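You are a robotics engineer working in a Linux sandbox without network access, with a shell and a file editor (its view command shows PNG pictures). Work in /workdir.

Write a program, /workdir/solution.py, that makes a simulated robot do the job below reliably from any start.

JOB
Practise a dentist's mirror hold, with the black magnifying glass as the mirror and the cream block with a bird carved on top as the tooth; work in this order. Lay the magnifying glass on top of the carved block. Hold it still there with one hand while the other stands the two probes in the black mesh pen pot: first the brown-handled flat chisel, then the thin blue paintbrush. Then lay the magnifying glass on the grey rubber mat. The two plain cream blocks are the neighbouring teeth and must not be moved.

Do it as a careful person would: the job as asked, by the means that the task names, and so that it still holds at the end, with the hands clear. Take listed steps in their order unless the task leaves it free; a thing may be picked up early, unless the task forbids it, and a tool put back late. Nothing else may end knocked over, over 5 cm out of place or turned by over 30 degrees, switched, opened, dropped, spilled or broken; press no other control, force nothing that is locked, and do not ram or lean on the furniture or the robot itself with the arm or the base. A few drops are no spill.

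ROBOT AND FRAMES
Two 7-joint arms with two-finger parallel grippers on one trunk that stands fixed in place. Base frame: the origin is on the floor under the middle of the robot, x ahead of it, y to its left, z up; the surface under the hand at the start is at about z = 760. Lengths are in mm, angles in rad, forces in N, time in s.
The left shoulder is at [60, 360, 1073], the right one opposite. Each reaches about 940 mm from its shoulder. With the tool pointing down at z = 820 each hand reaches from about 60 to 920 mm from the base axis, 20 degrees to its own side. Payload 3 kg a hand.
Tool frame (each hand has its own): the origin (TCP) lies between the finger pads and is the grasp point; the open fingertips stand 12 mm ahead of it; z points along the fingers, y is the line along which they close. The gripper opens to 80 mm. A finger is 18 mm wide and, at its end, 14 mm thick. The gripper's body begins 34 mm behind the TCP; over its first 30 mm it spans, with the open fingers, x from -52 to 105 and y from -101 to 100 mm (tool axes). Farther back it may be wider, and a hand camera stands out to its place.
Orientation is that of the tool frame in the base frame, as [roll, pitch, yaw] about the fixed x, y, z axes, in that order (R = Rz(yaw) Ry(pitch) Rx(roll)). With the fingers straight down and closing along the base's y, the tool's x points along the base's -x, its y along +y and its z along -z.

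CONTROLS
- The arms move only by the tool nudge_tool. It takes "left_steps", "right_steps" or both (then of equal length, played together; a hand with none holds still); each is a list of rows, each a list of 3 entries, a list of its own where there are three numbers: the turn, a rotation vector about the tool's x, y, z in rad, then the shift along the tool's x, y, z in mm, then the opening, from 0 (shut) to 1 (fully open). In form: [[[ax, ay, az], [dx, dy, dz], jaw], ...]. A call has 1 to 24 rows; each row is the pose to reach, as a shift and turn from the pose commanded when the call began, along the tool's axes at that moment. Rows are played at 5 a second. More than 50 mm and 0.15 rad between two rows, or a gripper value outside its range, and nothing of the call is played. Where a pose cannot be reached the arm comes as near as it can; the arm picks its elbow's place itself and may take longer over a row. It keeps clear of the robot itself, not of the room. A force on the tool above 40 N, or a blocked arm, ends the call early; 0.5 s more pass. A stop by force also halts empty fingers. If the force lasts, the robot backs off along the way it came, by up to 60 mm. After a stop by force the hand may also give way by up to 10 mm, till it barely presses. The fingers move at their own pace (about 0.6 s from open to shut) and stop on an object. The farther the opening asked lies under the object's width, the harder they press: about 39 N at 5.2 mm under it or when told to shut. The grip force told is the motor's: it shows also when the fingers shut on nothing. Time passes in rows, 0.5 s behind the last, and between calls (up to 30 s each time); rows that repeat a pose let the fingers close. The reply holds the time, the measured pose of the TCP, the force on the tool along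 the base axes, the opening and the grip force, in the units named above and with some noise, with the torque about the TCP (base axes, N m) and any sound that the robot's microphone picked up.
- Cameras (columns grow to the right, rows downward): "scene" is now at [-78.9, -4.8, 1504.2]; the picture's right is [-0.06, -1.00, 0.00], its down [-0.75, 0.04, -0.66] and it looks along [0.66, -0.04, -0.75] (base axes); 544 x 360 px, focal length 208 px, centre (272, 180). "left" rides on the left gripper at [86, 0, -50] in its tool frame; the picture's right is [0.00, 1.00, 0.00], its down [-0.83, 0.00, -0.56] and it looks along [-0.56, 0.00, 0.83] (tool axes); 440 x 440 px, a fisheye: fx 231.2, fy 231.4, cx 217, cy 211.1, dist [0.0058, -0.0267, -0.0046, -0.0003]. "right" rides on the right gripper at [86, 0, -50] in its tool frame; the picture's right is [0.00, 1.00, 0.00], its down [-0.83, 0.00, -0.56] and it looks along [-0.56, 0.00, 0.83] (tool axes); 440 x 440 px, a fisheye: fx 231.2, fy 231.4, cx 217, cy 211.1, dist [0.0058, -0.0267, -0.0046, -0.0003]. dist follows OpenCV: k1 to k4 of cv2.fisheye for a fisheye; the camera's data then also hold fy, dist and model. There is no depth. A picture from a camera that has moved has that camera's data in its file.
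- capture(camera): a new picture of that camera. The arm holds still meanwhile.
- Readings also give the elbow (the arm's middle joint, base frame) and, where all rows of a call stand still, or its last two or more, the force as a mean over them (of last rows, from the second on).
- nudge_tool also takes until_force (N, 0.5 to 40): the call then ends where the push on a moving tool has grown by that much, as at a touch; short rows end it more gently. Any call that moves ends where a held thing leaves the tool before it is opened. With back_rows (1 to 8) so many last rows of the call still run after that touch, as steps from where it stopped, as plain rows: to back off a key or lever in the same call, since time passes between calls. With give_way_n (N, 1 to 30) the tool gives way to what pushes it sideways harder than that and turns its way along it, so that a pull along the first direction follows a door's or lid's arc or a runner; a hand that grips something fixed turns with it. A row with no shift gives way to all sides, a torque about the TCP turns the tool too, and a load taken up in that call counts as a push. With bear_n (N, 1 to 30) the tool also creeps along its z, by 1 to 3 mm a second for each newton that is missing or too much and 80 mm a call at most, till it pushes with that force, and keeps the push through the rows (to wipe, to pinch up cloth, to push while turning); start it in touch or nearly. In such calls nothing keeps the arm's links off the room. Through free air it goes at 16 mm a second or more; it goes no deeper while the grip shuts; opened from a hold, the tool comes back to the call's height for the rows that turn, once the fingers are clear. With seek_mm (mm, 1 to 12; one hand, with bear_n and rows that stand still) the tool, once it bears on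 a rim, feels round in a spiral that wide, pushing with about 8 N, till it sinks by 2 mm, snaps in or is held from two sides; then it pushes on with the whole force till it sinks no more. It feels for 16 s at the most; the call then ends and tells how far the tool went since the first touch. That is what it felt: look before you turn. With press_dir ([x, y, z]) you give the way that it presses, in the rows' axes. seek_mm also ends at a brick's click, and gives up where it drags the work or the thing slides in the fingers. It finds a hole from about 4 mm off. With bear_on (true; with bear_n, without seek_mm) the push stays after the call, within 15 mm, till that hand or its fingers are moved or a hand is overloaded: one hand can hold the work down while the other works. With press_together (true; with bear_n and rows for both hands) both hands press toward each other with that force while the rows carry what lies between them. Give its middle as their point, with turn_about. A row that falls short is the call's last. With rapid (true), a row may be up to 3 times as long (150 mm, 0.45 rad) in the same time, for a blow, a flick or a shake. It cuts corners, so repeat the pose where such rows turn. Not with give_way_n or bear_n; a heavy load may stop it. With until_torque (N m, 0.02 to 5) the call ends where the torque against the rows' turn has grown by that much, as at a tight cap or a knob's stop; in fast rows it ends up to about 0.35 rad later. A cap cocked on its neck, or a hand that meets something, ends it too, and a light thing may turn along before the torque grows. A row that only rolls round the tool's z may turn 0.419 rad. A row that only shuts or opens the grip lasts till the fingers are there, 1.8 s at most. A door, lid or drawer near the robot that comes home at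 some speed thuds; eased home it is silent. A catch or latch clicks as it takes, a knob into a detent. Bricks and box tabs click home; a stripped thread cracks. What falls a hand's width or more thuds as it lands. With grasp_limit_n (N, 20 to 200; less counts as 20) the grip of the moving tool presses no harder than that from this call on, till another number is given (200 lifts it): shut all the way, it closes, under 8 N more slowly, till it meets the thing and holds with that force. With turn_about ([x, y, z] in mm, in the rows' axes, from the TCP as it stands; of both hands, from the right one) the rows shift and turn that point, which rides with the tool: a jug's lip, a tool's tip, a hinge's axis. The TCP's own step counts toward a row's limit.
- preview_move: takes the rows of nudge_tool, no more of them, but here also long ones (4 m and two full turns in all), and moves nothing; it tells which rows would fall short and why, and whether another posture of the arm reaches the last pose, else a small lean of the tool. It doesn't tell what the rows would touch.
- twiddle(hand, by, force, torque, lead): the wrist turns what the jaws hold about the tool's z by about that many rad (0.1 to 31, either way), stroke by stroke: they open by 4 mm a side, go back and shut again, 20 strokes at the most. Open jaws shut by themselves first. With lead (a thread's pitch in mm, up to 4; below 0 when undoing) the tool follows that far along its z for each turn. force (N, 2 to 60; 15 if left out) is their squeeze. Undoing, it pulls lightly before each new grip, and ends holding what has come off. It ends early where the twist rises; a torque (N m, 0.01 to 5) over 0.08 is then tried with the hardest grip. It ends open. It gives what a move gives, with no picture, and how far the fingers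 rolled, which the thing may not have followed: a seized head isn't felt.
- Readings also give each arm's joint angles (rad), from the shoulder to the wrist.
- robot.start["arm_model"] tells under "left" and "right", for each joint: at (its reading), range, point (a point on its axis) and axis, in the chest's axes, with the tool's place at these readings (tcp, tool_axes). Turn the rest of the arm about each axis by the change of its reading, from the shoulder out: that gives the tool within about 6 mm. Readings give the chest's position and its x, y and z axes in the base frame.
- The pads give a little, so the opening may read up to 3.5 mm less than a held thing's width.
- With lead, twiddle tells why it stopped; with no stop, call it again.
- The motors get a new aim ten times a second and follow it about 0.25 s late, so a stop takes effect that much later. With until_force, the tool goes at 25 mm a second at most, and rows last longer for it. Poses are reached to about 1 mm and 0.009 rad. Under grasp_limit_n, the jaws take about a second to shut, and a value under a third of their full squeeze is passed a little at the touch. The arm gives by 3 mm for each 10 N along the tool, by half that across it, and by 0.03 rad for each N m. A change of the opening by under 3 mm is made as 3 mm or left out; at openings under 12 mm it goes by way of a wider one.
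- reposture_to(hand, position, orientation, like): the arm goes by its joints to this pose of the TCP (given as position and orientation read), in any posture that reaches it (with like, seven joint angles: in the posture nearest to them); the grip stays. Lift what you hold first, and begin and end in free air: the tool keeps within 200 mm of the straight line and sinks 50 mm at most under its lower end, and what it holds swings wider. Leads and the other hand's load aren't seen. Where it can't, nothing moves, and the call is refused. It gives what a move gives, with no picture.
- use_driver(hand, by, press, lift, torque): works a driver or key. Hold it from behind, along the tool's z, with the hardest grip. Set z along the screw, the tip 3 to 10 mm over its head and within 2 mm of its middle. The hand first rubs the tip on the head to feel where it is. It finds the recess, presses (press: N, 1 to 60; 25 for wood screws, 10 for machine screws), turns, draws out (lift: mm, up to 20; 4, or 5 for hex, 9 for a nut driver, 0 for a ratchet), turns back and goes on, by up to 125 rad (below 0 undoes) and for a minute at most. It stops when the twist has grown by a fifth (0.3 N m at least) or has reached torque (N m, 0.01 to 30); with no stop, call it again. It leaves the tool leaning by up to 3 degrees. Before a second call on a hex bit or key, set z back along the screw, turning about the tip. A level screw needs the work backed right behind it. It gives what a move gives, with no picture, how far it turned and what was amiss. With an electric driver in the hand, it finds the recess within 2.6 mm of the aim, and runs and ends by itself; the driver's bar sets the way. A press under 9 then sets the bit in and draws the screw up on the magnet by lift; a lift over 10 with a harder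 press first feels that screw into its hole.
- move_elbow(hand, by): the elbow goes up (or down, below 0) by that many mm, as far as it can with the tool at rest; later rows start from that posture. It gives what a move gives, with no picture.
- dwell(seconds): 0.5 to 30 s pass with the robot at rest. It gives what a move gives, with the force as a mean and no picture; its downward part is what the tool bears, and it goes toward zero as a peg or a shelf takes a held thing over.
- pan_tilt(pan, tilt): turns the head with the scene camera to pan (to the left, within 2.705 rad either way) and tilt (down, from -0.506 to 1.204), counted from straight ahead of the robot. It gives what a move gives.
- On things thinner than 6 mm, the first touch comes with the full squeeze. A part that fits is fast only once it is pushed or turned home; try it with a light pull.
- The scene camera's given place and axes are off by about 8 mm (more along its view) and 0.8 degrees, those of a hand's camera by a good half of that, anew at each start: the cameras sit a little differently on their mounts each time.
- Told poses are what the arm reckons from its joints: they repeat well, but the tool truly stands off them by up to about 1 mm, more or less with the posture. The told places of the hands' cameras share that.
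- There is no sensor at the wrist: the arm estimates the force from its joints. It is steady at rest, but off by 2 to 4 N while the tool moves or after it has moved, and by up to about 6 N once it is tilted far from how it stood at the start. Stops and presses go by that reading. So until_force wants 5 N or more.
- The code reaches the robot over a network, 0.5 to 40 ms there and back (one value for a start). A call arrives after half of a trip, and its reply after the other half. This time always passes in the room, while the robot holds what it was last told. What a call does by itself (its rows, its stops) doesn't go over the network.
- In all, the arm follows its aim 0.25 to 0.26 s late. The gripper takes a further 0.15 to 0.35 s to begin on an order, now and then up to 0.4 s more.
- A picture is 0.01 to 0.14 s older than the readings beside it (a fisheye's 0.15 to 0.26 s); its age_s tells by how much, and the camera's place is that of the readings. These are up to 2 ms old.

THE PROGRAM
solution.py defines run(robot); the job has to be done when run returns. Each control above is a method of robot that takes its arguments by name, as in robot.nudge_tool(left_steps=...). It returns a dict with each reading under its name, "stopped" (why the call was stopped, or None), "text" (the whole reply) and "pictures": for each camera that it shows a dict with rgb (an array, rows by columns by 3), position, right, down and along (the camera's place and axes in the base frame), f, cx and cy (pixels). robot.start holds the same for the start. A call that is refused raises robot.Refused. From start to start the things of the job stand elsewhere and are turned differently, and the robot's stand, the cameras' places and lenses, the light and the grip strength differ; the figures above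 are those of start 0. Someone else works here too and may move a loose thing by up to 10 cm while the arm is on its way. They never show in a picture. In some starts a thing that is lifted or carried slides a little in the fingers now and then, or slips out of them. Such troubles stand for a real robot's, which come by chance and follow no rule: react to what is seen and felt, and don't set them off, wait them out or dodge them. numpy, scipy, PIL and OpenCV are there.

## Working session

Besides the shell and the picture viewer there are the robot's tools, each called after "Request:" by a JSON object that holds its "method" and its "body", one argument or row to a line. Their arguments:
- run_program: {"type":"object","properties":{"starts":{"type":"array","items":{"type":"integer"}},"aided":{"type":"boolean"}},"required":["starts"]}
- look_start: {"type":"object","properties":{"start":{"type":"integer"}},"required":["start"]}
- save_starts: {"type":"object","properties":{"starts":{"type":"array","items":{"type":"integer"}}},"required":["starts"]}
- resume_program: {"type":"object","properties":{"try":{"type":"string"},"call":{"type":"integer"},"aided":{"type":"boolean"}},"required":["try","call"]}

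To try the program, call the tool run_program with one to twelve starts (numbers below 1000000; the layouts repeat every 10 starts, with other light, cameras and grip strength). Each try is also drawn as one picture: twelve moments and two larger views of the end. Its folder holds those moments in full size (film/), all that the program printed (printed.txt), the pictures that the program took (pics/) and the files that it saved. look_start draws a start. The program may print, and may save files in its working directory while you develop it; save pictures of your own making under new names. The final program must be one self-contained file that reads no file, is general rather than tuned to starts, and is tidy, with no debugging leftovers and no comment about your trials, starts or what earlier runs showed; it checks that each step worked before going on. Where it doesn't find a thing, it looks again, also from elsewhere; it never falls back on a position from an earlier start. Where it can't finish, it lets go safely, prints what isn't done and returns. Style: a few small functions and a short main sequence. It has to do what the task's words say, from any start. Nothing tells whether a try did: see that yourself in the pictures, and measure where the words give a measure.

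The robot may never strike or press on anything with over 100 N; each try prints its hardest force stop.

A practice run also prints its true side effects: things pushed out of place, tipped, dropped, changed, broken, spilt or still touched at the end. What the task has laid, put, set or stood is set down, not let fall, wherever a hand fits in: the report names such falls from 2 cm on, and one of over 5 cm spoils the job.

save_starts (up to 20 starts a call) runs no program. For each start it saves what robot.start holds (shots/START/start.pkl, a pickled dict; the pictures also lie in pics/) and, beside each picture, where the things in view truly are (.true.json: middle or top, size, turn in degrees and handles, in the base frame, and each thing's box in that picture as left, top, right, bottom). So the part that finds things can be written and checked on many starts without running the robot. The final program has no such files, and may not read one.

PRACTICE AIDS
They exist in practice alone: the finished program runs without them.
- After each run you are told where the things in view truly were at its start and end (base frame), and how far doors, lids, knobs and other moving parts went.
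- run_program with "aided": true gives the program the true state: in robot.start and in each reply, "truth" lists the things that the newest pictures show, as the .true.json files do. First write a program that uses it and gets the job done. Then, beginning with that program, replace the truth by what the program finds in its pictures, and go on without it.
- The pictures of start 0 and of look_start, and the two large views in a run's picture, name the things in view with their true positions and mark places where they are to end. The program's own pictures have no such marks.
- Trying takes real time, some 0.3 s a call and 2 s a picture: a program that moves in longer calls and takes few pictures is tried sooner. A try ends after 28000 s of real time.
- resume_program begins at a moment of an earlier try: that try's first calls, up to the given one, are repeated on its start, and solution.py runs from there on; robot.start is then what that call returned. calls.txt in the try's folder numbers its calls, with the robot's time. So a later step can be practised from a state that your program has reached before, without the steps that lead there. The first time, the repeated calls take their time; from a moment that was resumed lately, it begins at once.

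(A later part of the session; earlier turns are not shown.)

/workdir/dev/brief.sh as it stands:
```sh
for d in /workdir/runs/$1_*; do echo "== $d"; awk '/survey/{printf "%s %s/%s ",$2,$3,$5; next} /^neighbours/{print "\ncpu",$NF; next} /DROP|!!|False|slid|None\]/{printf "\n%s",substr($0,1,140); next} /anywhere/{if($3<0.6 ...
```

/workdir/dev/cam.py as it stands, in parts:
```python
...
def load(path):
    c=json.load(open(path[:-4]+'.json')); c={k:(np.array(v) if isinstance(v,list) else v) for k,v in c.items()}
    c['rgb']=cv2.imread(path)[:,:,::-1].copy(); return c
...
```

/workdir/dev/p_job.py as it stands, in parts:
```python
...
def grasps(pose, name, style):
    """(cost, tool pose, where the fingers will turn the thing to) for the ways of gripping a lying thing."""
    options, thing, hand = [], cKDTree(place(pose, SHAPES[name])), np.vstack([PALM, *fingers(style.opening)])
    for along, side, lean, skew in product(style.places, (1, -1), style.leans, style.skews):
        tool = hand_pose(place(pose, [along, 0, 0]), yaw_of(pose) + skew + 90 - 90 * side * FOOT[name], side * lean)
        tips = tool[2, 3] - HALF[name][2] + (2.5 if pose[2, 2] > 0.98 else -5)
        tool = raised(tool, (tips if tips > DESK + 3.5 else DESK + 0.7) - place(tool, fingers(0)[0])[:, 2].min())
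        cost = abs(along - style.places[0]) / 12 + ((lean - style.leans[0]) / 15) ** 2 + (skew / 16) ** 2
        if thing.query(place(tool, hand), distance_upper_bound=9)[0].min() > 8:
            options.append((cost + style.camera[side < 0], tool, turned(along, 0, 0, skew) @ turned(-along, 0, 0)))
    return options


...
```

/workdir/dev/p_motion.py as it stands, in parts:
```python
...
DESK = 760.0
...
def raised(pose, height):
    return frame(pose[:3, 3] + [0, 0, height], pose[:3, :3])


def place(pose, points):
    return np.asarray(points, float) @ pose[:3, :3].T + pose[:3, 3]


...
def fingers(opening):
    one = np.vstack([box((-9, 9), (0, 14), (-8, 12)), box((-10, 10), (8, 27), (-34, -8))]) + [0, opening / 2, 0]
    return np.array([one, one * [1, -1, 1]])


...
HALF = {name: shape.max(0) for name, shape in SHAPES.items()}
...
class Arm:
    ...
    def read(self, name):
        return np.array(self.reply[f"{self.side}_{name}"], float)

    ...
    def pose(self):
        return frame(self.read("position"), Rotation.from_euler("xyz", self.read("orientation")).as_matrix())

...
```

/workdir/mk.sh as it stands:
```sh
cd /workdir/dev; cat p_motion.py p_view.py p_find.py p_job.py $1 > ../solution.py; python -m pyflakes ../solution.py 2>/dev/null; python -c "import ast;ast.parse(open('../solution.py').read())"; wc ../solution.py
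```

Request:
{"method": "run_program", "body": {
  "starts": [32,33,34,35,37],
  "aided": true
}}

```text
start 32: the program ran to its end; ended at 274 s after 217 calls; force stops 0; side effects: none; picture: runs/020_start32/film.png
truly, at the start (base frame, mm): magnifying glass middle [324.0, -206.0, 769.0], turned 103.0 degrees; carved bird block middle [568.0, -98.0, 791.0], turned 87.0 degrees; flat chisel middle [609.0, 121.0, 771.0], turned -25.0 degrees; pen pot middle [321.0, 378.0, 809.0], turned -92.0 degrees; art brush middle [449.0, 8.0, 765.0], turned 108.0 degrees; rubber carving mat middle [538.0, -284.0, 761.0], turned -82.0 degrees; plain basswood block middle [780.0, 100.0, 791.0], turned -90.0 degrees; plain basswood block middle [696.0, -92.0, 791.0], turned 23.0 degrees; sanding block middle [615.0, 435.0, 775.0], turned -10.0 degrees; amplifier power switch middle [729.0, -389.0, 823.0], turned to -22.0 degrees (shut -22.0, open 22.0)
truly, at the end (base frame, mm): magnifying glass middle [533.0, -282.0, 772.0], turned -37.0 degrees; carved bird block middle [568.0, -98.0, 791.0], turned 87.0 degrees; flat chisel middle [321.0, 383.0, 827.0], turned -98.0 degrees; pen pot middle [321.0, 378.0, 809.0], turned -92.0 degrees; art brush middle [325.0, 347.0, 859.0], turned -106.0 degrees; rubber carving mat middle [538.0, -284.0, 761.0], turned -82.0 degrees; plain basswood block middle [780.0, 100.0, 791.0], turned -90.0 degrees; plain basswood block middle [696.0, -92.0, 791.0], turned 23.0 degrees; sanding block middle [615.0, 435.0, 775.0], turned -10.0 degrees; source knob middle [732.0, -439.0, 822.0], turned to 0.0 degrees (shut 0.0, open 70.0); volume knob middle [735.0, -495.0, 822.0], turned to 0.0 degrees (shut 0.0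, open 270.0); wide gouge middle [590.0, 605.0, 776.0], turned -88.0 degrees; amplifier middle [750.0, -450.0, 787.0], turned -90.0 degrees; narrow gouge middle [632.0, 605.0, 776.0], turned -92.0 degrees; speaker plug middle [777.0, -503.0, 826.0], turned -90.0 degrees; tool tray middle [635.0, 605.0, 771.0], turned -90.0 degrees
truly, parts that move: amplifier power switch turns from -22 (shut) to 22 (open) degrees: -22 at the start, -22 to -22 on the way, -22 at the end; space bar slides from 0 (shut) to 3 (open) mm: -0 at the start, -0 to -0 on the way, -0 at the end; alt key slides from 0 (shut) to 3 (open) mm: -0 at the start, -0 to -0 on the way, -0 at the end; function key slides from 0 (shut) to 3 (open) mm: -0 at the start, -0 to -0 on the way, -0 at the end; alt graph key slides from 0 (shut) to 3 (open) mm: -0 at the start, -0 to -0 on the way, -0 at the end; letter v key slides from 0 (shut) to 3 (open) mm: -0 at the start, -0 to -0 on the way, -0 at the end; control key slides from 0 (shut) to 3 (open) mm: -0 at the start, -0 to -0 on the way, -0 at the end; letter b key slides from 0 (shut) to 3 (open) mm: -0 at the start, -0 to -0 on the way, -0 at the end
The job is done.

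start 33: the program ran to its end; ended at 281 s after 222 calls; force stops 0; side effects: none; picture: runs/020_start33/film.png
truly, at the start (base frame, mm): magnifying glass middle [364.0, -72.0, 769.0], turned -22.0 degrees; carved bird block middle [570.0, -87.0, 791.0], turned -180.0 degrees; flat chisel middle [609.0, 21.0, 771.0], turned -25.0 degrees; pen pot middle [441.0, 298.0, 809.0], turned 25.0 degrees; art brush middle [391.0, 100.0, 765.0], turned -31.0 degrees; rubber carving mat middle [630.0, -335.0, 761.0], turned -87.0 degrees; plain basswood block middle [694.0, 155.0, 791.0], turned 1.0 degrees; plain basswood block middle [740.0, -202.0, 791.0], turned 175.0 degrees; sanding block middle [615.0, 335.0, 775.0], turned -10.0 degrees; function key middle [827.0, 292.0, 776.0], slid to -0.0 (shut 0.0, open 3.0); control key middle [815.0, 312.0, 776.0], slid to -0.0 (shut 0.0, open 3.0); alt key middle [840.0, 272.0, 776.0], slid to -0.0 (shut 0.0, open 3.0); amplifier power switch middle [729.0, -489.0, 823.0], turned to -22.0 degrees (shut -22.0, open 22.0); shift key middle [836.0, 314.0, 778.0], slid to -0.0 (shut 0.0, open 3.0); letter z key middle [852.0, 288.0, 778.0], slid to -0.0 (shut 0.0, open 3.0); eraser middle [780.0, -380.0, 766.0], turned -70.0 degrees
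truly, at the end (base frame, mm): magnifying glass middle [625.0, -339.0, 772.0], turned 48.0 degrees; carved bird block middle [570.0, -87.0, 791.0], turned -180.0 degrees; flat chisel middle [424.0, 306.0, 837.0], turned -29.0 degrees; pen pot middle [441.0, 298.0, 809.0], turned 25.0 degrees; art brush middle [420.0, 277.0, 857.0], turned -137.0 degrees; rubber carving mat middle [630.0, -335.0, 761.0], turned -87.0 degrees; plain basswood block middle [694.0, 155.0, 791.0], turned 1.0 degrees; plain basswood block middle [740.0, -202.0, 791.0], turned 175.0 degrees; sanding block middle [615.0, 335.0, 775.0], turned -10.0 degrees; wide gouge middle [590.0, 505.0, 776.0], turned -88.0 degrees; narrow gouge middle [632.0, 505.0, 776.0], turned -92.0 degrees; tool tray middle [635.0, 505.0, 771.0], turned -90.0 degrees; source knob middle [732.0, -539.0, 822.0], turned to 0.0 degrees (shut 0.0, open 70.0); volume knob middle [735.0, -595.0, 822.0], turned to 0.0 degrees (shut 0.0, open 270.0)
truly, parts that move: function key slides from 0 (shut) to 3 (open) mm: -0 at the start, -0 to -0 on the way, -0 at the end; control key slides from 0 (shut) to 3 (open) mm: -0 at the start, -0 to -0 on the way, -0 at the end; alt key slides from 0 (shut) to 3 (open) mm: -0 at the start, -0 to -0 on the way, -0 at the end; amplifier power switch turns from -22 (shut) to 22 (open) degrees: -22 at the start, -22 to -22 on the way, -22 at the end; shift key slides from 0 (shut) to 3 (open) mm: -0 at the start, -0 to -0 on the way, -0 at the end; letter z key slides from 0 (shut) to 3 (open) mm: -0 at the start, -0 to -0 on the way, -0 at the end; letter x key slides from 0 (shut) to 3 (open) mm: -0 at the start, -0 to -0 on the way, -0 at the end; space bar slides from 0 (shut) to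 3 (open) mm: -0 at the start, -0 to -0 on the way, -0 at the end
The job is done.

start 34: the program ran to its end; ended at 264 s after 203 calls; force stops 0; side effects: none; picture: runs/020_start34/film.png
truly, at the start (base frame, mm): magnifying glass middle [420.0, -435.0, 769.0], turned 112.0 degrees; carved bird block middle [570.0, -79.0, 791.0], turned -112.0 degrees; flat chisel middle [609.0, 71.0, 771.0], turned -25.0 degrees; pen pot middle [333.0, 322.0, 809.0], turned 128.0 degrees; art brush middle [465.0, 34.0, 765.0], turned -79.0 degrees; rubber carving mat middle [617.0, -302.0, 761.0], turned 103.0 degrees; plain basswood block middle [644.0, 204.0, 791.0], turned 135.0 degrees; plain basswood block middle [745.0, -141.0, 791.0], turned -102.0 degrees; sanding block middle [615.0, 385.0, 775.0], turned -10.0 degrees; amplifier power switch middle [729.0, -439.0, 823.0], turned to -22.0 degrees (shut -22.0, open 22.0)
truly, at the end (base frame, mm): magnifying glass middle [610.0, -298.0, 772.0], turned -33.0 degrees; carved bird block middle [570.0, -79.0, 791.0], turned -112.0 degrees; flat chisel middle [314.0, 329.0, 837.0], turned -20.0 degrees; pen pot middle [333.0, 322.0, 809.0], turned 128.0 degrees; art brush middle [306.0, 310.0, 857.0], turned -160.0 degrees; rubber carving mat middle [617.0, -302.0, 761.0], turned 103.0 degrees; plain basswood block middle [644.0, 204.0, 791.0], turned 135.0 degrees; plain basswood block middle [745.0, -141.0, 791.0], turned -102.0 degrees; sanding block middle [615.0, 385.0, 775.0], turned -10.0 degrees; wide gouge middle [590.0, 555.0, 776.0], turned -88.0 degrees; source knob middle [732.0, -489.0, 822.0], turned to 0.0 degrees (shut 0.0, open 70.0); narrow gouge middle [632.0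, 555.0, 776.0], turned -92.0 degrees; tool tray middle [635.0, 555.0, 771.0], turned -90.0 degrees; volume knob middle [735.0, -545.0, 822.0], turned to 0.0 degrees (shut 0.0, open 270.0); amplifier middle [750.0, -500.0, 787.0], turned -90.0 degrees; speaker plug middle [777.0, -552.0, 826.0], turned -90.0 degrees
truly, parts that move: amplifier power switch turns from -22 (shut) to 22 (open) degrees: -22 at the start, -22 to -22 on the way, -22 at the end; alt key slides from 0 (shut) to 3 (open) mm: -0 at the start, -0 to -0 on the way, -0 at the end; function key slides from 0 (shut) to 3 (open) mm: -0 at the start, -0 to -0 on the way, -0 at the end; control key slides from 0 (shut) to 3 (open) mm: -0 at the start, -0 to -0 on the way, -0 at the end; space bar slides from 0 (shut) to 3 (open) mm: -0 at the start, -0 to -0 on the way, -0 at the end; letter x key slides from 0 (shut) to 3 (open) mm: -0 at the start, -0 to -0 on the way, -0 at the end; letter z key slides from 0 (shut) to 3 (open) mm: -0 at the start, -0 to -0 on the way, -0 at the end; letter c key slides from 0 (shut) to 3 (open) mm: -0 at the start, -0 to -0 on the way, -0 at the end
The job is done.

start 35: the program ran to its end; ended at 269 s after 203 calls; force stops 0; side effects: none; picture: runs/020_start35/film.png
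truly, at the start (base frame, mm): magnifying glass middle [427.0, -354.0, 769.0], turned -117.0 degrees; carved bird block middle [531.0, -91.0, 791.0], turned -103.0 degrees; flat chisel middle [609.0, 71.0, 771.0], turned -25.0 degrees; pen pot middle [428.0, 444.0, 809.0], turned -79.0 degrees; art brush middle [374.0, 70.0, 765.0], turned 79.0 degrees; rubber carving mat middle [630.0, -285.0, 761.0], turned -87.0 degrees; plain basswood block middle [683.0, 190.0, 791.0], turned -47.0 degrees; plain basswood block middle [730.0, -125.0, 791.0], turned -172.0 degrees; sanding block middle [615.0, 385.0, 775.0], turned -10.0 degrees; amplifier power switch middle [729.0, -439.0, 823.0], turned to -22.0 degrees (shut -22.0, open 22.0); source knob middle [732.0, -489.0, 822.0], turned to 0.0 degrees (shut 0.0, open 70.0)
truly, at the end (base frame, mm): magnifying glass middle [626.0, -280.0, 772.0], turned -41.0 degrees; carved bird block middle [531.0, -91.0, 791.0], turned -103.0 degrees; flat chisel middle [410.0, 441.0, 836.0], turned 26.0 degrees; pen pot middle [428.0, 444.0, 809.0], turned -79.0 degrees; art brush middle [410.0, 420.0, 858.0], turned -135.0 degrees; rubber carving mat middle [630.0, -285.0, 761.0], turned -87.0 degrees; plain basswood block middle [683.0, 190.0, 791.0], turned -47.0 degrees; plain basswood block middle [730.0, -125.0, 791.0], turned -172.0 degrees; sanding block middle [615.0, 385.0, 775.0], turned -10.0 degrees; wide gouge middle [590.0, 555.0, 776.0], turned -88.0 degrees; source knob middle [732.0, -489.0, 822.0], turned to 0.0 degrees (shut 0.0, open 70.0); narrow gouge middle [632.0, 555.0, 776.0], turned -92.0 degrees; tool tray middle [635.0, 555.0, 771.0], turned -90.0 degrees; volume knob middle [735.0, -545.0,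 822.0], turned to 0.0 degrees (shut 0.0, open 270.0); amplifier middle [750.0, -500.0, 787.0], turned -90.0 degrees; speaker plug middle [777.0, -552.0, 826.0], turned -90.0 degrees
truly, parts that move: amplifier power switch turns from -22 (shut) to 22 (open) degrees: -22 at the start, -22 to -22 on the way, -22 at the end; source knob turns from 0 (shut) to 70 (open) degrees: 0 at the start, 0 to 0 on the way, 0 at the end; alt key slides from 0 (shut) to 3 (open) mm: -0 at the start, -0 to -0 on the way, -0 at the end; function key slides from 0 (shut) to 3 (open) mm: -0 at the start, -0 to -0 on the way, -0 at the end; control key slides from 0 (shut) to 3 (open) mm: -0 at the start, -0 to -0 on the way, -0 at the end; space bar slides from 0 (shut) to 3 (open) mm: -0 at the start, -0 to -0 on the way, -0 at the end; letter x key slides from 0 (shut) to 3 (open) mm: -0 at the start, -0 to -0 on the way, -0 at the end; letter z key slides from 0 (shut) to 3 (open) mm: -0 at the start, -0 to -0 on the way, -0 at the end
The job is done.

start 37: the program ran to its end; ended at 331 s after 270 calls; force stops 1, the hardest at 41 N; side effects: none; picture: runs/020_start37/film.png
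truly, at the start (base frame, mm): magnifying glass middle [350.0, -445.0, 769.0], turned -72.0 degrees; carved bird block middle [526.0, -181.0, 791.0], turned -171.0 degrees; flat chisel middle [559.0, 71.0, 771.0], turned -25.0 degrees; pen pot middle [411.0, 263.0, 809.0], turned 100.0 degrees; art brush middle [383.0, 23.0, 765.0], turned -53.0 degrees; rubber carving mat middle [585.0, -321.0, 761.0], turned -178.0 degrees; plain basswood block middle [730.0, 50.0, 791.0], turned -90.0 degrees; plain basswood block middle [693.0, -122.0, 791.0], turned 112.0 degrees; amplifier power switch middle [679.0, -439.0, 823.0], turned to -22.0 degrees (shut -22.0, open 22.0); source knob middle [682.0, -489.0, 822.0], turned to 0.0 degrees (shut 0.0, open 70.0); volume knob middle [685.0, -545.0, 822.0], turned to 0.0 degrees (shut 0.0, open 270.0); amplifier middle [700.0, -500.0, 787.0], turned -90.0 degrees; speaker plug middle [727.0, -552.0, 826.0], turned -90.0 degrees; space bar middle [829.0, 262.0, 776.0], slid to -0.0 (shut 0.0, open 3.0); alt key middle [790.0, 322.0, 776.0], slid to -0.0 (shut 0.0, open 3.0); function key middle [777.0, 342.0, 776.0], slid to -0.0 (shut 0.0, open 3.0)
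truly, at the end (base frame, mm): magnifying glass middle [578.0, -328.0, 772.0], turned 45.0 degrees; carved bird block middle [526.0, -181.0, 791.0], turned -171.0 degrees; flat chisel middle [391.0, 261.0, 837.0], turned 7.0 degrees; pen pot middle [410.0, 263.0, 809.0], turned 100.0 degrees; art brush middle [394.0, 239.0, 857.0], turned -131.0 degrees; rubber carving mat middle [585.0, -321.0, 761.0], turned -178.0 degrees; plain basswood block middle [730.0, 50.0, 791.0], turned -90.0 degrees; plain basswood block middle [693.0, -122.0, 791.0], turned 112.0 degrees; sanding block middle [565.0, 385.0, 775.0], turned -10.0 degrees; source knob middle [682.0, -489.0, 822.0], turned to 0.0 degrees (shut 0.0, open 70.0); wide gouge middle [540.0, 555.0, 776.0], turned -88.0 degrees; narrow gouge middle [582.0, 555.0, 776.0], turned -92.0 degrees; volume knob middle [685.0, -545.0, 822.0], turned to 0.0 degrees (shut 0.0, open 270.0); tool tray middle [585.0, 555.0, 771.0], turned -90.0 degrees; amplifier middle [700.0, -500.0, 787.0], turned -90.0 degrees; eraser middle [730.0, -330.0, 766.0], turned -70.0 degrees
truly, parts that move: amplifier power switch turns from -22 (shut) to 22 (open) degrees: -22 at the start, -22 to -22 on the way, -22 at the end; source knob turns from 0 (shut) to 70 (open) degrees: 0 at the start, 0 to 0 on the way, 0 at the end; volume knob turns from 0 (shut) to 270 (open) degrees: 0 at the start, 0 to 0 on the way, 0 at the end; space bar slides from 0 (shut) to 3 (open) mm: -0 at the start, -0 to -0 on the way, -0 at the end; alt key slides from 0 (shut) to 3 (open) mm: -0 at the start, -0 to -0 on the way, -0 at the end; function key slides from 0 (shut) to 3 (open) mm: -0 at the start, -0 to -0 on the way, -0 at the end; letter c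 key slides from 0 (shut) to 3 (open) mm: -0 at the start, -0 to -0 on the way, -0 at the end; control key slides from 0 (shut) to 3 (open) mm: -0 at the start, -0 to -0 on the way, -0 at the end
The job is done.
```

```bash
cd /workdir; sh dev/brief.sh 020; echo; cat runs/020_start37/dbg.txt | cut -c1-170
```

```text
== /workdir/runs/020_start32
tooth 0.79/0.73 pot 0.77/0.21 mat 0.92/0.10 glass 0.73/0.42 chisel 0.60/0.24 brush 0.81/0.37 
take right glass [] False t 66.9 w 80.1 #11 [ 362. -259.  769.] err [ 0. -2.  0.] yaw -0
   slid chisel #29 [ 3.3 -0.  -2.8] 5.3 err [ 0.  0. -2.] yaw 7
   slid chisel #30 [ 0.5 -0.1  3. ] 4.1 err [ 2.  3. -0.] yaw 4
   plan cost 0.0 gap 6.4 by 164 heading -100
cpu 51
== /workdir/runs/020_start33
tooth 0.79/0.77 pot 0.76/0.26 mat 0.92/0.17 glass 0.79/0.41 chisel 0.54/0.38 brush 0.83/0.38 
   DROPPED the glass slipped from the fingers 76.8 [362. -70. 834.]
   plan cost 0.0 gap 8.5 by 102 heading -139
cpu 52
== /workdir/runs/020_start34
tooth 0.75/0.73 pot 0.74/0.23 mat 0.93/0.26 glass 0.85/0.37 chisel 0.53/0.34 brush 0.81/0.34 
   plan cost 1.5 gap 11.4 by 16 heading 169
   plan cost 1.5 gap 11.3 by 136 heading -160
   slid brush #34 [-1.1  1.  -2. ] 6.4 err [-2. -2.  2.] yaw -170
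   slid glass #42 [1.4 0.8 0.8] 5.5 err [-1. -2.  3.] yaw -1
cpu 49
== /workdir/runs/020_start35
tooth 0.77/0.78 pot 0.83/0.22 mat 0.93/0.15 glass 0.83/0.37 chisel 0.63/0.31 brush 0.83/0.40 
   slid brush #35 [ 1.7 -0.2 -4.1] 6.1 err [-3. -3.  2.] yaw 132
   anywhere glass 0.62 [ 630. -282.  769.] err [ 4. -2. -3.] yaw -5
cpu 50
== /workdir/runs/020_start37
tooth 0.78/0.71 pot 0.85/0.37 mat 0.91/0.61 glass 0.79/0.37 chisel 0.67/0.49 brush 0.83/0.42 
   !! stop right 73.9 stopped in row 1 (right hand): the force on the tool passed its limit at 41 N (the readings are from after the  [ 348.
take right glass [] False t 74.9 w 45.8 #12 [ 351. -445.  769.] err [1. 0. 0.] yaw 1
   DROPPED the glass slipped from the fingers 98.3 [ 351. -442.  834.]
   DROPPED the glass slipped from the fingers 119.9 [ 355. -418.  832.]
   plan cost 1.5 gap 11.4 by 47 heading -120
cpu 56

   survey tooth 0.78 next 0.71 err [166.  60.   0.] yaw 14
   survey pot 0.85 next 0.37 err [ 1. -1.  0.] yaw -99
   survey mat 0.91 next 0.61 err [0. 0. 0.] yaw -1
   survey glass 0.79 next 0.37 err [-1.  2.  0.] yaw 1
   survey chisel 0.67 next 0.49 err [ 1. -1. -0.] yaw 1
   survey brush 0.83 next 0.42 err [ 1. -1. -0.] yaw -1
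   plan cost 0.0 gap 39.8 by 102 heading -54
   plan cost 0.0 gap 59.2 by 73 heading 156
   plan cost 1.8 gap 82.4 by 138 heading -71
   plan cost 1.8 gap 164.3 by 169 heading -71
   tracked glass 0.58 [ 351. -444.  769.] err [1. 1. 0.] yaw 0
   tracked glass 0.55 [ 351. -445.  769.] err [1. 0. 0.] yaw 1
   check take glass 0.49 #12 off 0
   !! stop right 73.9 stopped in row 1 (right hand): the force on the tool passed its limit at 41 N (the readings are from after the  [ 348. -442.  774.]
take right glass [] False t 74.9 w 45.8 #12 [ 351. -445.  769.] err [1. 0. 0.] yaw 1
   anywhere glass 0.95 [ 350. -443.  769.] err [0. 2. 0.] yaw 1
seek right glass [] None t 83.3 w 79.8 #14 [ 350. -443.  769.] err [0. 2. 0.] yaw 1
   plan cost 1.8 gap 164.5 by 169 heading -71
   tracked glass 0.57 [ 351. -445.  769.] err [1. 0. 0.] yaw 1
   tracked glass 0.53 [ 351. -444.  769.] err [1. 1. 0.] yaw 1
   check take glass 0.44 #17 off 0
take right glass [] True t 96.7 w 16.6 #17 [ 351. -444.  769.] err [1. 1. 0.] yaw 1
   DROPPED the glass slipped from the fingers 98.3 [ 351. -442.  834.]
   anywhere glass 0.91 [ 354. -421.  769.] err [-1.  2.  0.] yaw -1
seek right glass [] None t 106.1 w 79.7 #19 [ 354. -421.  769.] err [-1.  2.  0.] yaw -1
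   plan cost 1.8 gap 149.9 by 154 heading -78
   tracked glass 0.60 [ 355. -422.  769.] err [-0.  1.  0.] yaw -0
   tracked glass 0.52 [ 356. -422.  769.] err [1. 1. 0.] yaw 0
   check take glass 0.44 #22 off 0
take right glass [] True t 118.7 w 16.6 #22 [ 356. -422.  769.] err [1. 1. 0.] yaw 0
   DROPPED the glass slipped from the fingers 119.9 [ 355. -418.  832.]
   anywhere glass 0.93 [ 355. -419.  769.] err [0. 1. 0.] yaw 0
seek right glass [] None t 127.5 w 80.0 #24 [ 355. -419.  769.] err [0. 1. 0.] yaw 0
   plan cost 1.8 gap 146.2 by 151 heading -77
   tracked glass 0.59 [ 356. -418.  769.] err [1. 2. 0.] yaw 1
   tracked glass 0.52 [ 356. -420.  769.] err [1. 0. 0.] yaw 1
   check take glass 0.49 #27 off 0
take right glass [] True t 141.0 w 16.6 #27 [ 356. -420.  769.] err [1. 0. 0.] yaw 1
   plan cost 0.0 gap 56.0 by 49 heading 90
   check put tooth 0.22 #29 off 2
   check put tooth 0.22 #30 off 2
   touch 13.8 above
   touch 13.1 above
put right glass ['tooth'] True t 163.0 w 79.6 #30 [ 526. -211.  830.] 
   anywhere glass 0.94 [ 526. -212.  830.] err [ 0. -0.  0.] yaw 1
seek right glass [] None t 169.2 w 79.6 #32 [ 526. -212.  830.] err [ 0. -0.  0.] yaw 1
   plan cost 0.0 gap 67.3 by 60 heading 91
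   tracked glass 0.61 [ 527. -210.  830.] err [1. 2. 0.] yaw -0
   tracked glass 0.61 [ 527. -211.  830.] err [1. 1. 0.] yaw -0
   check take glass 0.47 #35 off 7
take right glass [] True t 182.6 w 24.3 #35 [ 527. -211.  830.] err [1. 1. 0.] yaw -0
   plan cost 0.4 gap 50.5 by 83 heading 156
   tracked chisel 0.64 [558.  70. 770.] err [-1. -1. -0.] yaw 0
   tracked chisel 0.56 [558.  70. 770.] err [-1. -1. -0.] yaw -0
   check take chisel 0.43 #38 off 2
take left chisel [] True t 199.8 w 20.4 #38 [558.  70. 770.] err [-1. -1. -0.] yaw -0
   plan cost 1.5 gap 19.3 by 87 heading -180
   check put pot -0.00 #40 off 0
   check put pot 0.17 #41 off 1
   check put pot 0.30 #42 off 1
   touch 8.1 above
put left chisel ['pot'] True t 222.6 w 80.0 #42 [407. 262. 838.] 
   anywhere chisel 0.68 [396. 261. 828.] err [ 4. -0. -9.] yaw 5
seek left chisel [] None t 232.9 w 80.0 #44 [396. 261. 828.] err [ 4. -0. -9.] yaw 5
   plan cost 0.0 gap 57.5 by 66 heading -54
   tracked brush 0.80 [384.  22. 764.] err [ 1. -1. -0.] yaw -0
   tracked brush 0.79 [385.  22. 764.] err [ 2. -1. -0.] yaw -0
   check take brush 0.76 #47 off 1
take left brush [] True t 247.6 w 6.8 #47 [385.  22. 764.] err [ 2. -1. -0.] yaw -0
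   plan cost 1.5 gap 11.4 by 47 heading -120
   check put pot 0.00 #49 off 0
   check put pot 0.24 #50 off 5
   check put pot 0.42 #51 off 1
   touch 10.6 above
put left brush ['pot'] True t 272.6 w 79.8 #51 [428. 255. 875.] 
   anywhere brush 0.87 [396. 239. 856.] err [ 2. -0. -1.] yaw -1
seek left brush [] None t 281.6 w 79.8 #53 [396. 239. 856.] err [ 2. -0. -1.] yaw -1
   plan cost 0.0 gap 65.7 by 52 heading 90
   tracked glass 0.66 [ 526. -211.  830.] err [0. 1. 0.] yaw 1
   tracked glass 0.65 [ 527. -211.  830.] err [1. 1. 0.] yaw 0
   check take glass 0.63 #56 off 9
take right glass [] True t 300.0 w 16.6 #56 [ 527. -211.  830.] err [1. 1. 0.] yaw 0
   plan cost 2.8 gap 16.2 by 23 heading 45
   check put mat 0.67 #58 off 1
   check put mat 0.71 #59 off 1
   touch 7.0 above
put right glass ['mat'] True t 318.6 w 79.7 #59 [ 579. -327.  772.] 
   anywhere glass 0.80 [ 581. -328.  772.] err [ 3. -0.  0.] yaw 1
seek right glass [] None t 326.4 w 79.7 #61 [ 581. -328.  772.] err [ 3. -0.  0.] yaw 1
neighbours [[692.0, -121.0], [694.0, -124.0], [732.0, 50.0]] cpu 56
```

```bash
cd /workdir; grep -n -E " (6[5-9]|7[0-6])\.[0-9]" runs/020_start37/calls.txt | cut -c1-260 | head -30; ls runs/020_start37 runs/020_start37/film; head -c 600 runs/020_start37/calls.txt
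```

```text
35:35 65.0 s nudge_tool
36:36 66.0 s dwell
37:37 66.0 s capture
38:38 67.2 s nudge_tool
39:39 68.2 s dwell
40:40 68.2 s capture
41:41 70.4 s nudge_tool
42:42 71.5 s dwell
43:43 71.5 s capture
44:44 73.1 s nudge_tool
45:45 73.9 s nudge_tool
46:46 74.9 s nudge_tool
47:47 75.8 s nudge_tool
runs/020_start37:
calls.txt
dbg.txt
film
film.png
log.pkl
pics
printed.txt
solution.py

runs/020_start37/film:
00_0s.png
01_17s.png
02_61s.png
03_79s.png
04_97s.png
05_115s.png
06_137s.png
07_166s.png
08_200s.png
09_241s.png
10_285s.png
11_331s.png
1 2.5 s nudge_tool
2 3.6 s dwell
3 3.6 s capture
4 5.4 s nudge_tool
5 6.4 s dwell
6 6.4 s capture
7 8.1 s nudge_tool
8 9.2 s dwell
9 9.2 s capture
10 11.9 s nudge_tool
11 12.9 s dwell
12 13.0 s capture
13 15.9 s nudge_tool
14 16.9 s dwell
15 16.9 s capture
16 19.8 s nudge_tool
17 20.9 s dwell
18 20.9 s capture
19 22.8 s nudge_tool
20 23.9 s dwell
21 23.9 s capture
22 25.5 s nudge_tool
23 26.5 s dwell
24 26.5 s capture
25 28.6 s nudge_tool
26 29.6 s dwell
27 29.7 s capture
28 31.6 s nudge_tool
29 32.6 s dwell
30 32.7 s capture
31 61.0 s preview_move
32 61.6 s preview_move
33 62.0 s preview_move
```

```bash
cd /workdir; cp solution.py /tmp/sol_dev.py; cat > solution.py <<'EOF'
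def short(r):
    print({k:r[k] for k in r if k.startswith('right_') and 'joint' not in k or k in('time','stopped')})
def run(robot):
    short(robot.start); print(robot.start['right_joint angles'])
    r=robot.nudge_tool(right_steps=[[[0,0,0],[0,0,0],0.0]]*2); short(r); print(r['text'][:400])
    r=robot.dwell(seconds=0.5); short(r)
EOF
python - <<'EOF'
import pickle,numpy as np
L=pickle.load(open('/workdir/runs/020_start37/log.pkl','rb'))
for k in (11,12,16,17): print(k,L[k]['tag'],L[k]['time'],L[k]['pose'].round(2)[:3].tolist())
EOF
```

```text
11 take:glass::6 68.2 [[-0.31, 0.95, -0.06, 349.6], [0.93, 0.32, 0.16, -442.2], [0.17, -0.0, -0.99, 814.0]]
12 take:glass::0 71.5 [[-0.32, 0.95, -0.06, 349.4], [0.93, 0.33, 0.16, -441.4], [0.17, -0.0, -0.99, 780.4]]
16 take:glass::6 90.3 [[-0.31, 0.95, -0.06, 349.5], [0.93, 0.32, 0.16, -442.0], [0.17, -0.0, -0.98, 814.0]]
17 take:glass::0 93.6 [[-0.32, 0.94, -0.06, 350.1], [0.93, 0.33, 0.16, -441.2], [0.18, -0.0, -0.98, 780.3]]
```

Request:
{"method": "resume_program", "body": {
  "try": "020_start37",
  "call": 44
}}

```text
start 37: the program ran to its end; ended at 75 s after 2 calls; force stops 1, the hardest at 41 N; side effects: none; picture: runs/021_start37/film.png
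truly, at the start (base frame, mm): magnifying glass middle [350.0, -445.0, 769.0], turned -72.0 degrees; carved bird block middle [526.0, -181.0, 791.0], turned -171.0 degrees; flat chisel middle [559.0, 71.0, 771.0], turned -25.0 degrees; pen pot middle [411.0, 263.0, 809.0], turned 100.0 degrees; art brush middle [383.0, 23.0, 765.0], turned -53.0 degrees; rubber carving mat middle [585.0, -321.0, 761.0], turned -178.0 degrees; plain basswood block middle [730.0, 50.0, 791.0], turned -90.0 degrees; plain basswood block middle [693.0, -122.0, 791.0], turned 112.0 degrees; amplifier power switch middle [679.0, -439.0, 823.0], turned to -22.0 degrees (shut -22.0, open 22.0); source knob middle [682.0, -489.0, 822.0], turned to 0.0 degrees (shut 0.0, open 70.0); volume knob middle [685.0, -545.0, 822.0], turned to 0.0 degrees (shut 0.0, open 270.0); amplifier middle [700.0, -500.0, 787.0], turned -90.0 degrees; speaker plug middle [727.0, -552.0, 826.0], turned -90.0 degrees; space bar middle [829.0, 262.0, 776.0], slid to -0.0 (shut 0.0, open 3.0); alt key middle [790.0, 322.0, 776.0], slid to -0.0 (shut 0.0, open 3.0); function key middle [777.0, 342.0, 776.0], slid to -0.0 (shut 0.0, open 3.0)
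truly, at the end (base frame, mm): magnifying glass middle [350.0, -445.0, 769.0], turned -72.0 degrees; carved bird block middle [526.0, -181.0, 791.0], turned -171.0 degrees; flat chisel middle [559.0, 71.0, 771.0], turned -25.0 degrees; pen pot middle [411.0, 263.0, 809.0], turned 100.0 degrees; art brush middle [383.0, 23.0, 765.0], turned -53.0 degrees; rubber carving mat middle [585.0, -321.0, 761.0], turned -178.0 degrees; plain basswood block middle [730.0, 50.0, 791.0], turned -90.0 degrees; plain basswood block middle [693.0, -122.0, 791.0], turned 112.0 degrees; top desk drawer unit drawer middle [493.0, -490.0, 503.0], slid to 0.0 (shut 0.0, open 455.0); amplifier power switch middle [679.0, -439.0, 823.0], turned to -22.0 degrees (shut -22.0, open 22.0); sanding block middle [565.0, 385.0, 775.0], turned -10.0 degrees; source knob middle [682.0, -489.0, 822.0], turned to 0.0 degrees (shut 0.0, open 70.0); volume knob middle [685.0, -545.0, 822.0], turned to 0.0 degrees (shut 0.0, open 270.0); amplifier middle [700.0, -500.0, 787.0], turned -90.0 degrees; wide gouge middle [540.0, 555.0, 776.0], turned -88.0 degrees; narrow gouge middle [582.0, 555.0, 776.0], turned -92.0 degrees
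truly, parts that move: amplifier power switch turns from -22 (shut) to 22 (open) degrees: -22 at the start, -22 to -22 on the way, -22 at the end; source knob turns from 0 (shut) to 70 (open) degrees: 0 at the start, 0 to 0 on the way, 0 at the end; volume knob turns from 0 (shut) to 270 (open) degrees: 0 at the start, 0 to 0 on the way, 0 at the end; space bar slides from 0 (shut) to 3 (open) mm: -0 at the start, -0 to -0 on the way, -0 at the end; alt key slides from 0 (shut) to 3 (open) mm: -0 at the start, -0 to -0 on the way, -0 at the end; function key slides from 0 (shut) to 3 (open) mm: -0 at the start, -0 to -0 on the way, -0 at the end; letter c key slides from 0 (shut) to 3 (open) mm: -0 at the start, -0 to -0 on the way, -0 at the end; control key slides from 0 (shut) to 3 (open) mm: -0 at the start, -0 to -0 on the way, -0 at the end
{'stopped': None, 'time': 73.1, 'right_position': [349.8, -441.8, 774.1], 'right_orientation': [3.138, -0.18, 1.902], 'right_ft_force': [-0.5, -1.3, 0.7], 'right_ft_torque': [0.13, 0.0, 0.06], 'right_gripper_width': 46.0, 'right_grasp_force': 0.1, 'right_elbow': [196.9, -382.9, 1368.0]}
[-0.147, 0.185, -0.038, 2.869, 0.766, 0.239, 0.297]
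{'stopped': 'stopped in row 1 (right hand): the force on the tool passed its limit at 41 N (the readings are from after the stop); the commanded pose is now the measured one', 'time': 73.9, 'right_position': [347.8, -441.9, 774.0], 'right_orientation': [3.14, -0.174, 1.903], 'right_ft_force': [-0.2, -1.3, 0.6], 'right_mean force': [-2.07, -1.72, 4.73], 'right_ft_torque': [0.17, -0.1, -0.07], 'right_gripper_width': 42.8, 'right_grasp_force': 0.0, 'right_elbow': [197.1, -382.9, 1369.0]}
time: 73.9
left_position: [468.9, 380.6, 1100.2]
left_orientation: [3.14, -0.248, 3.14]
left_ft_force: [-2.9, 0.7, -2.0]
left_mean force: [-3.3, 0.95, -2.4]
left_ft_torque: [-0.22, -0.34, -0.05]
left_gripper_width: 80.0
left_grasp_force: 0.1
left_joint angles: [0.058, -0.29, -0.094, 2.267, -0.037, 1.41, -0.019]
left_elbow: [49.0, 368.2, 1399.0]
right_position: [347.8, -441.9, 774.0]
right_orientat
{'stopped': None, 'time': 75.0, 'right_position': [347.9, -442.0, 774.0], 'right_orientation': [3.138, -0.174, 1.903], 'right_ft_force': [-1.1, -0.6, 0.9], 'right_mean force': [-0.94, -0.77, 1.15], 'right_ft_torque': [0.1, -0.14, -0.1], 'right_gripper_width': 42.8, 'right_grasp_force': 0.1, 'right_elbow': [197.1, -382.9, 1369.0]}
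```

```bash
cd /workdir && python - <<'EOF'
p='dev/p_job.py'; s=open(p).read()
old=s[s.index("        tips = tool[2, 3] - HALF"):s.index("        cost = abs(along - style.places[0])")]
new='''        tips = tool[2, 3] - HALF[name][2] + (2.5 if pose[2, 2] > 0.98 else -5)
        tips = tips if tips > DESK + 3.5 else DESK + HALF[name][2] / 5
        tool = raised(tool, tips - place(tool, fingers(0)[0])[:, 2].min())
'''
s=s.replace(old,new); open(p,'w').write(s)
EOF
sh mk.sh; awk 'length>120{print FILENAME": "FNR": "length}' solution.py | wc -l;  awk 'length>120{print FNR": "length}' solution.py | tr '\n' ' '
```

```text
  869  5668 44629 ../solution.py
15
234: 128 298: 136 333: 123 369: 130 492: 134 503: 134 505: 123 574: 127 575: 132 615: 121 687: 122 728: 121 730: 128 759: 124 816: 121 
```

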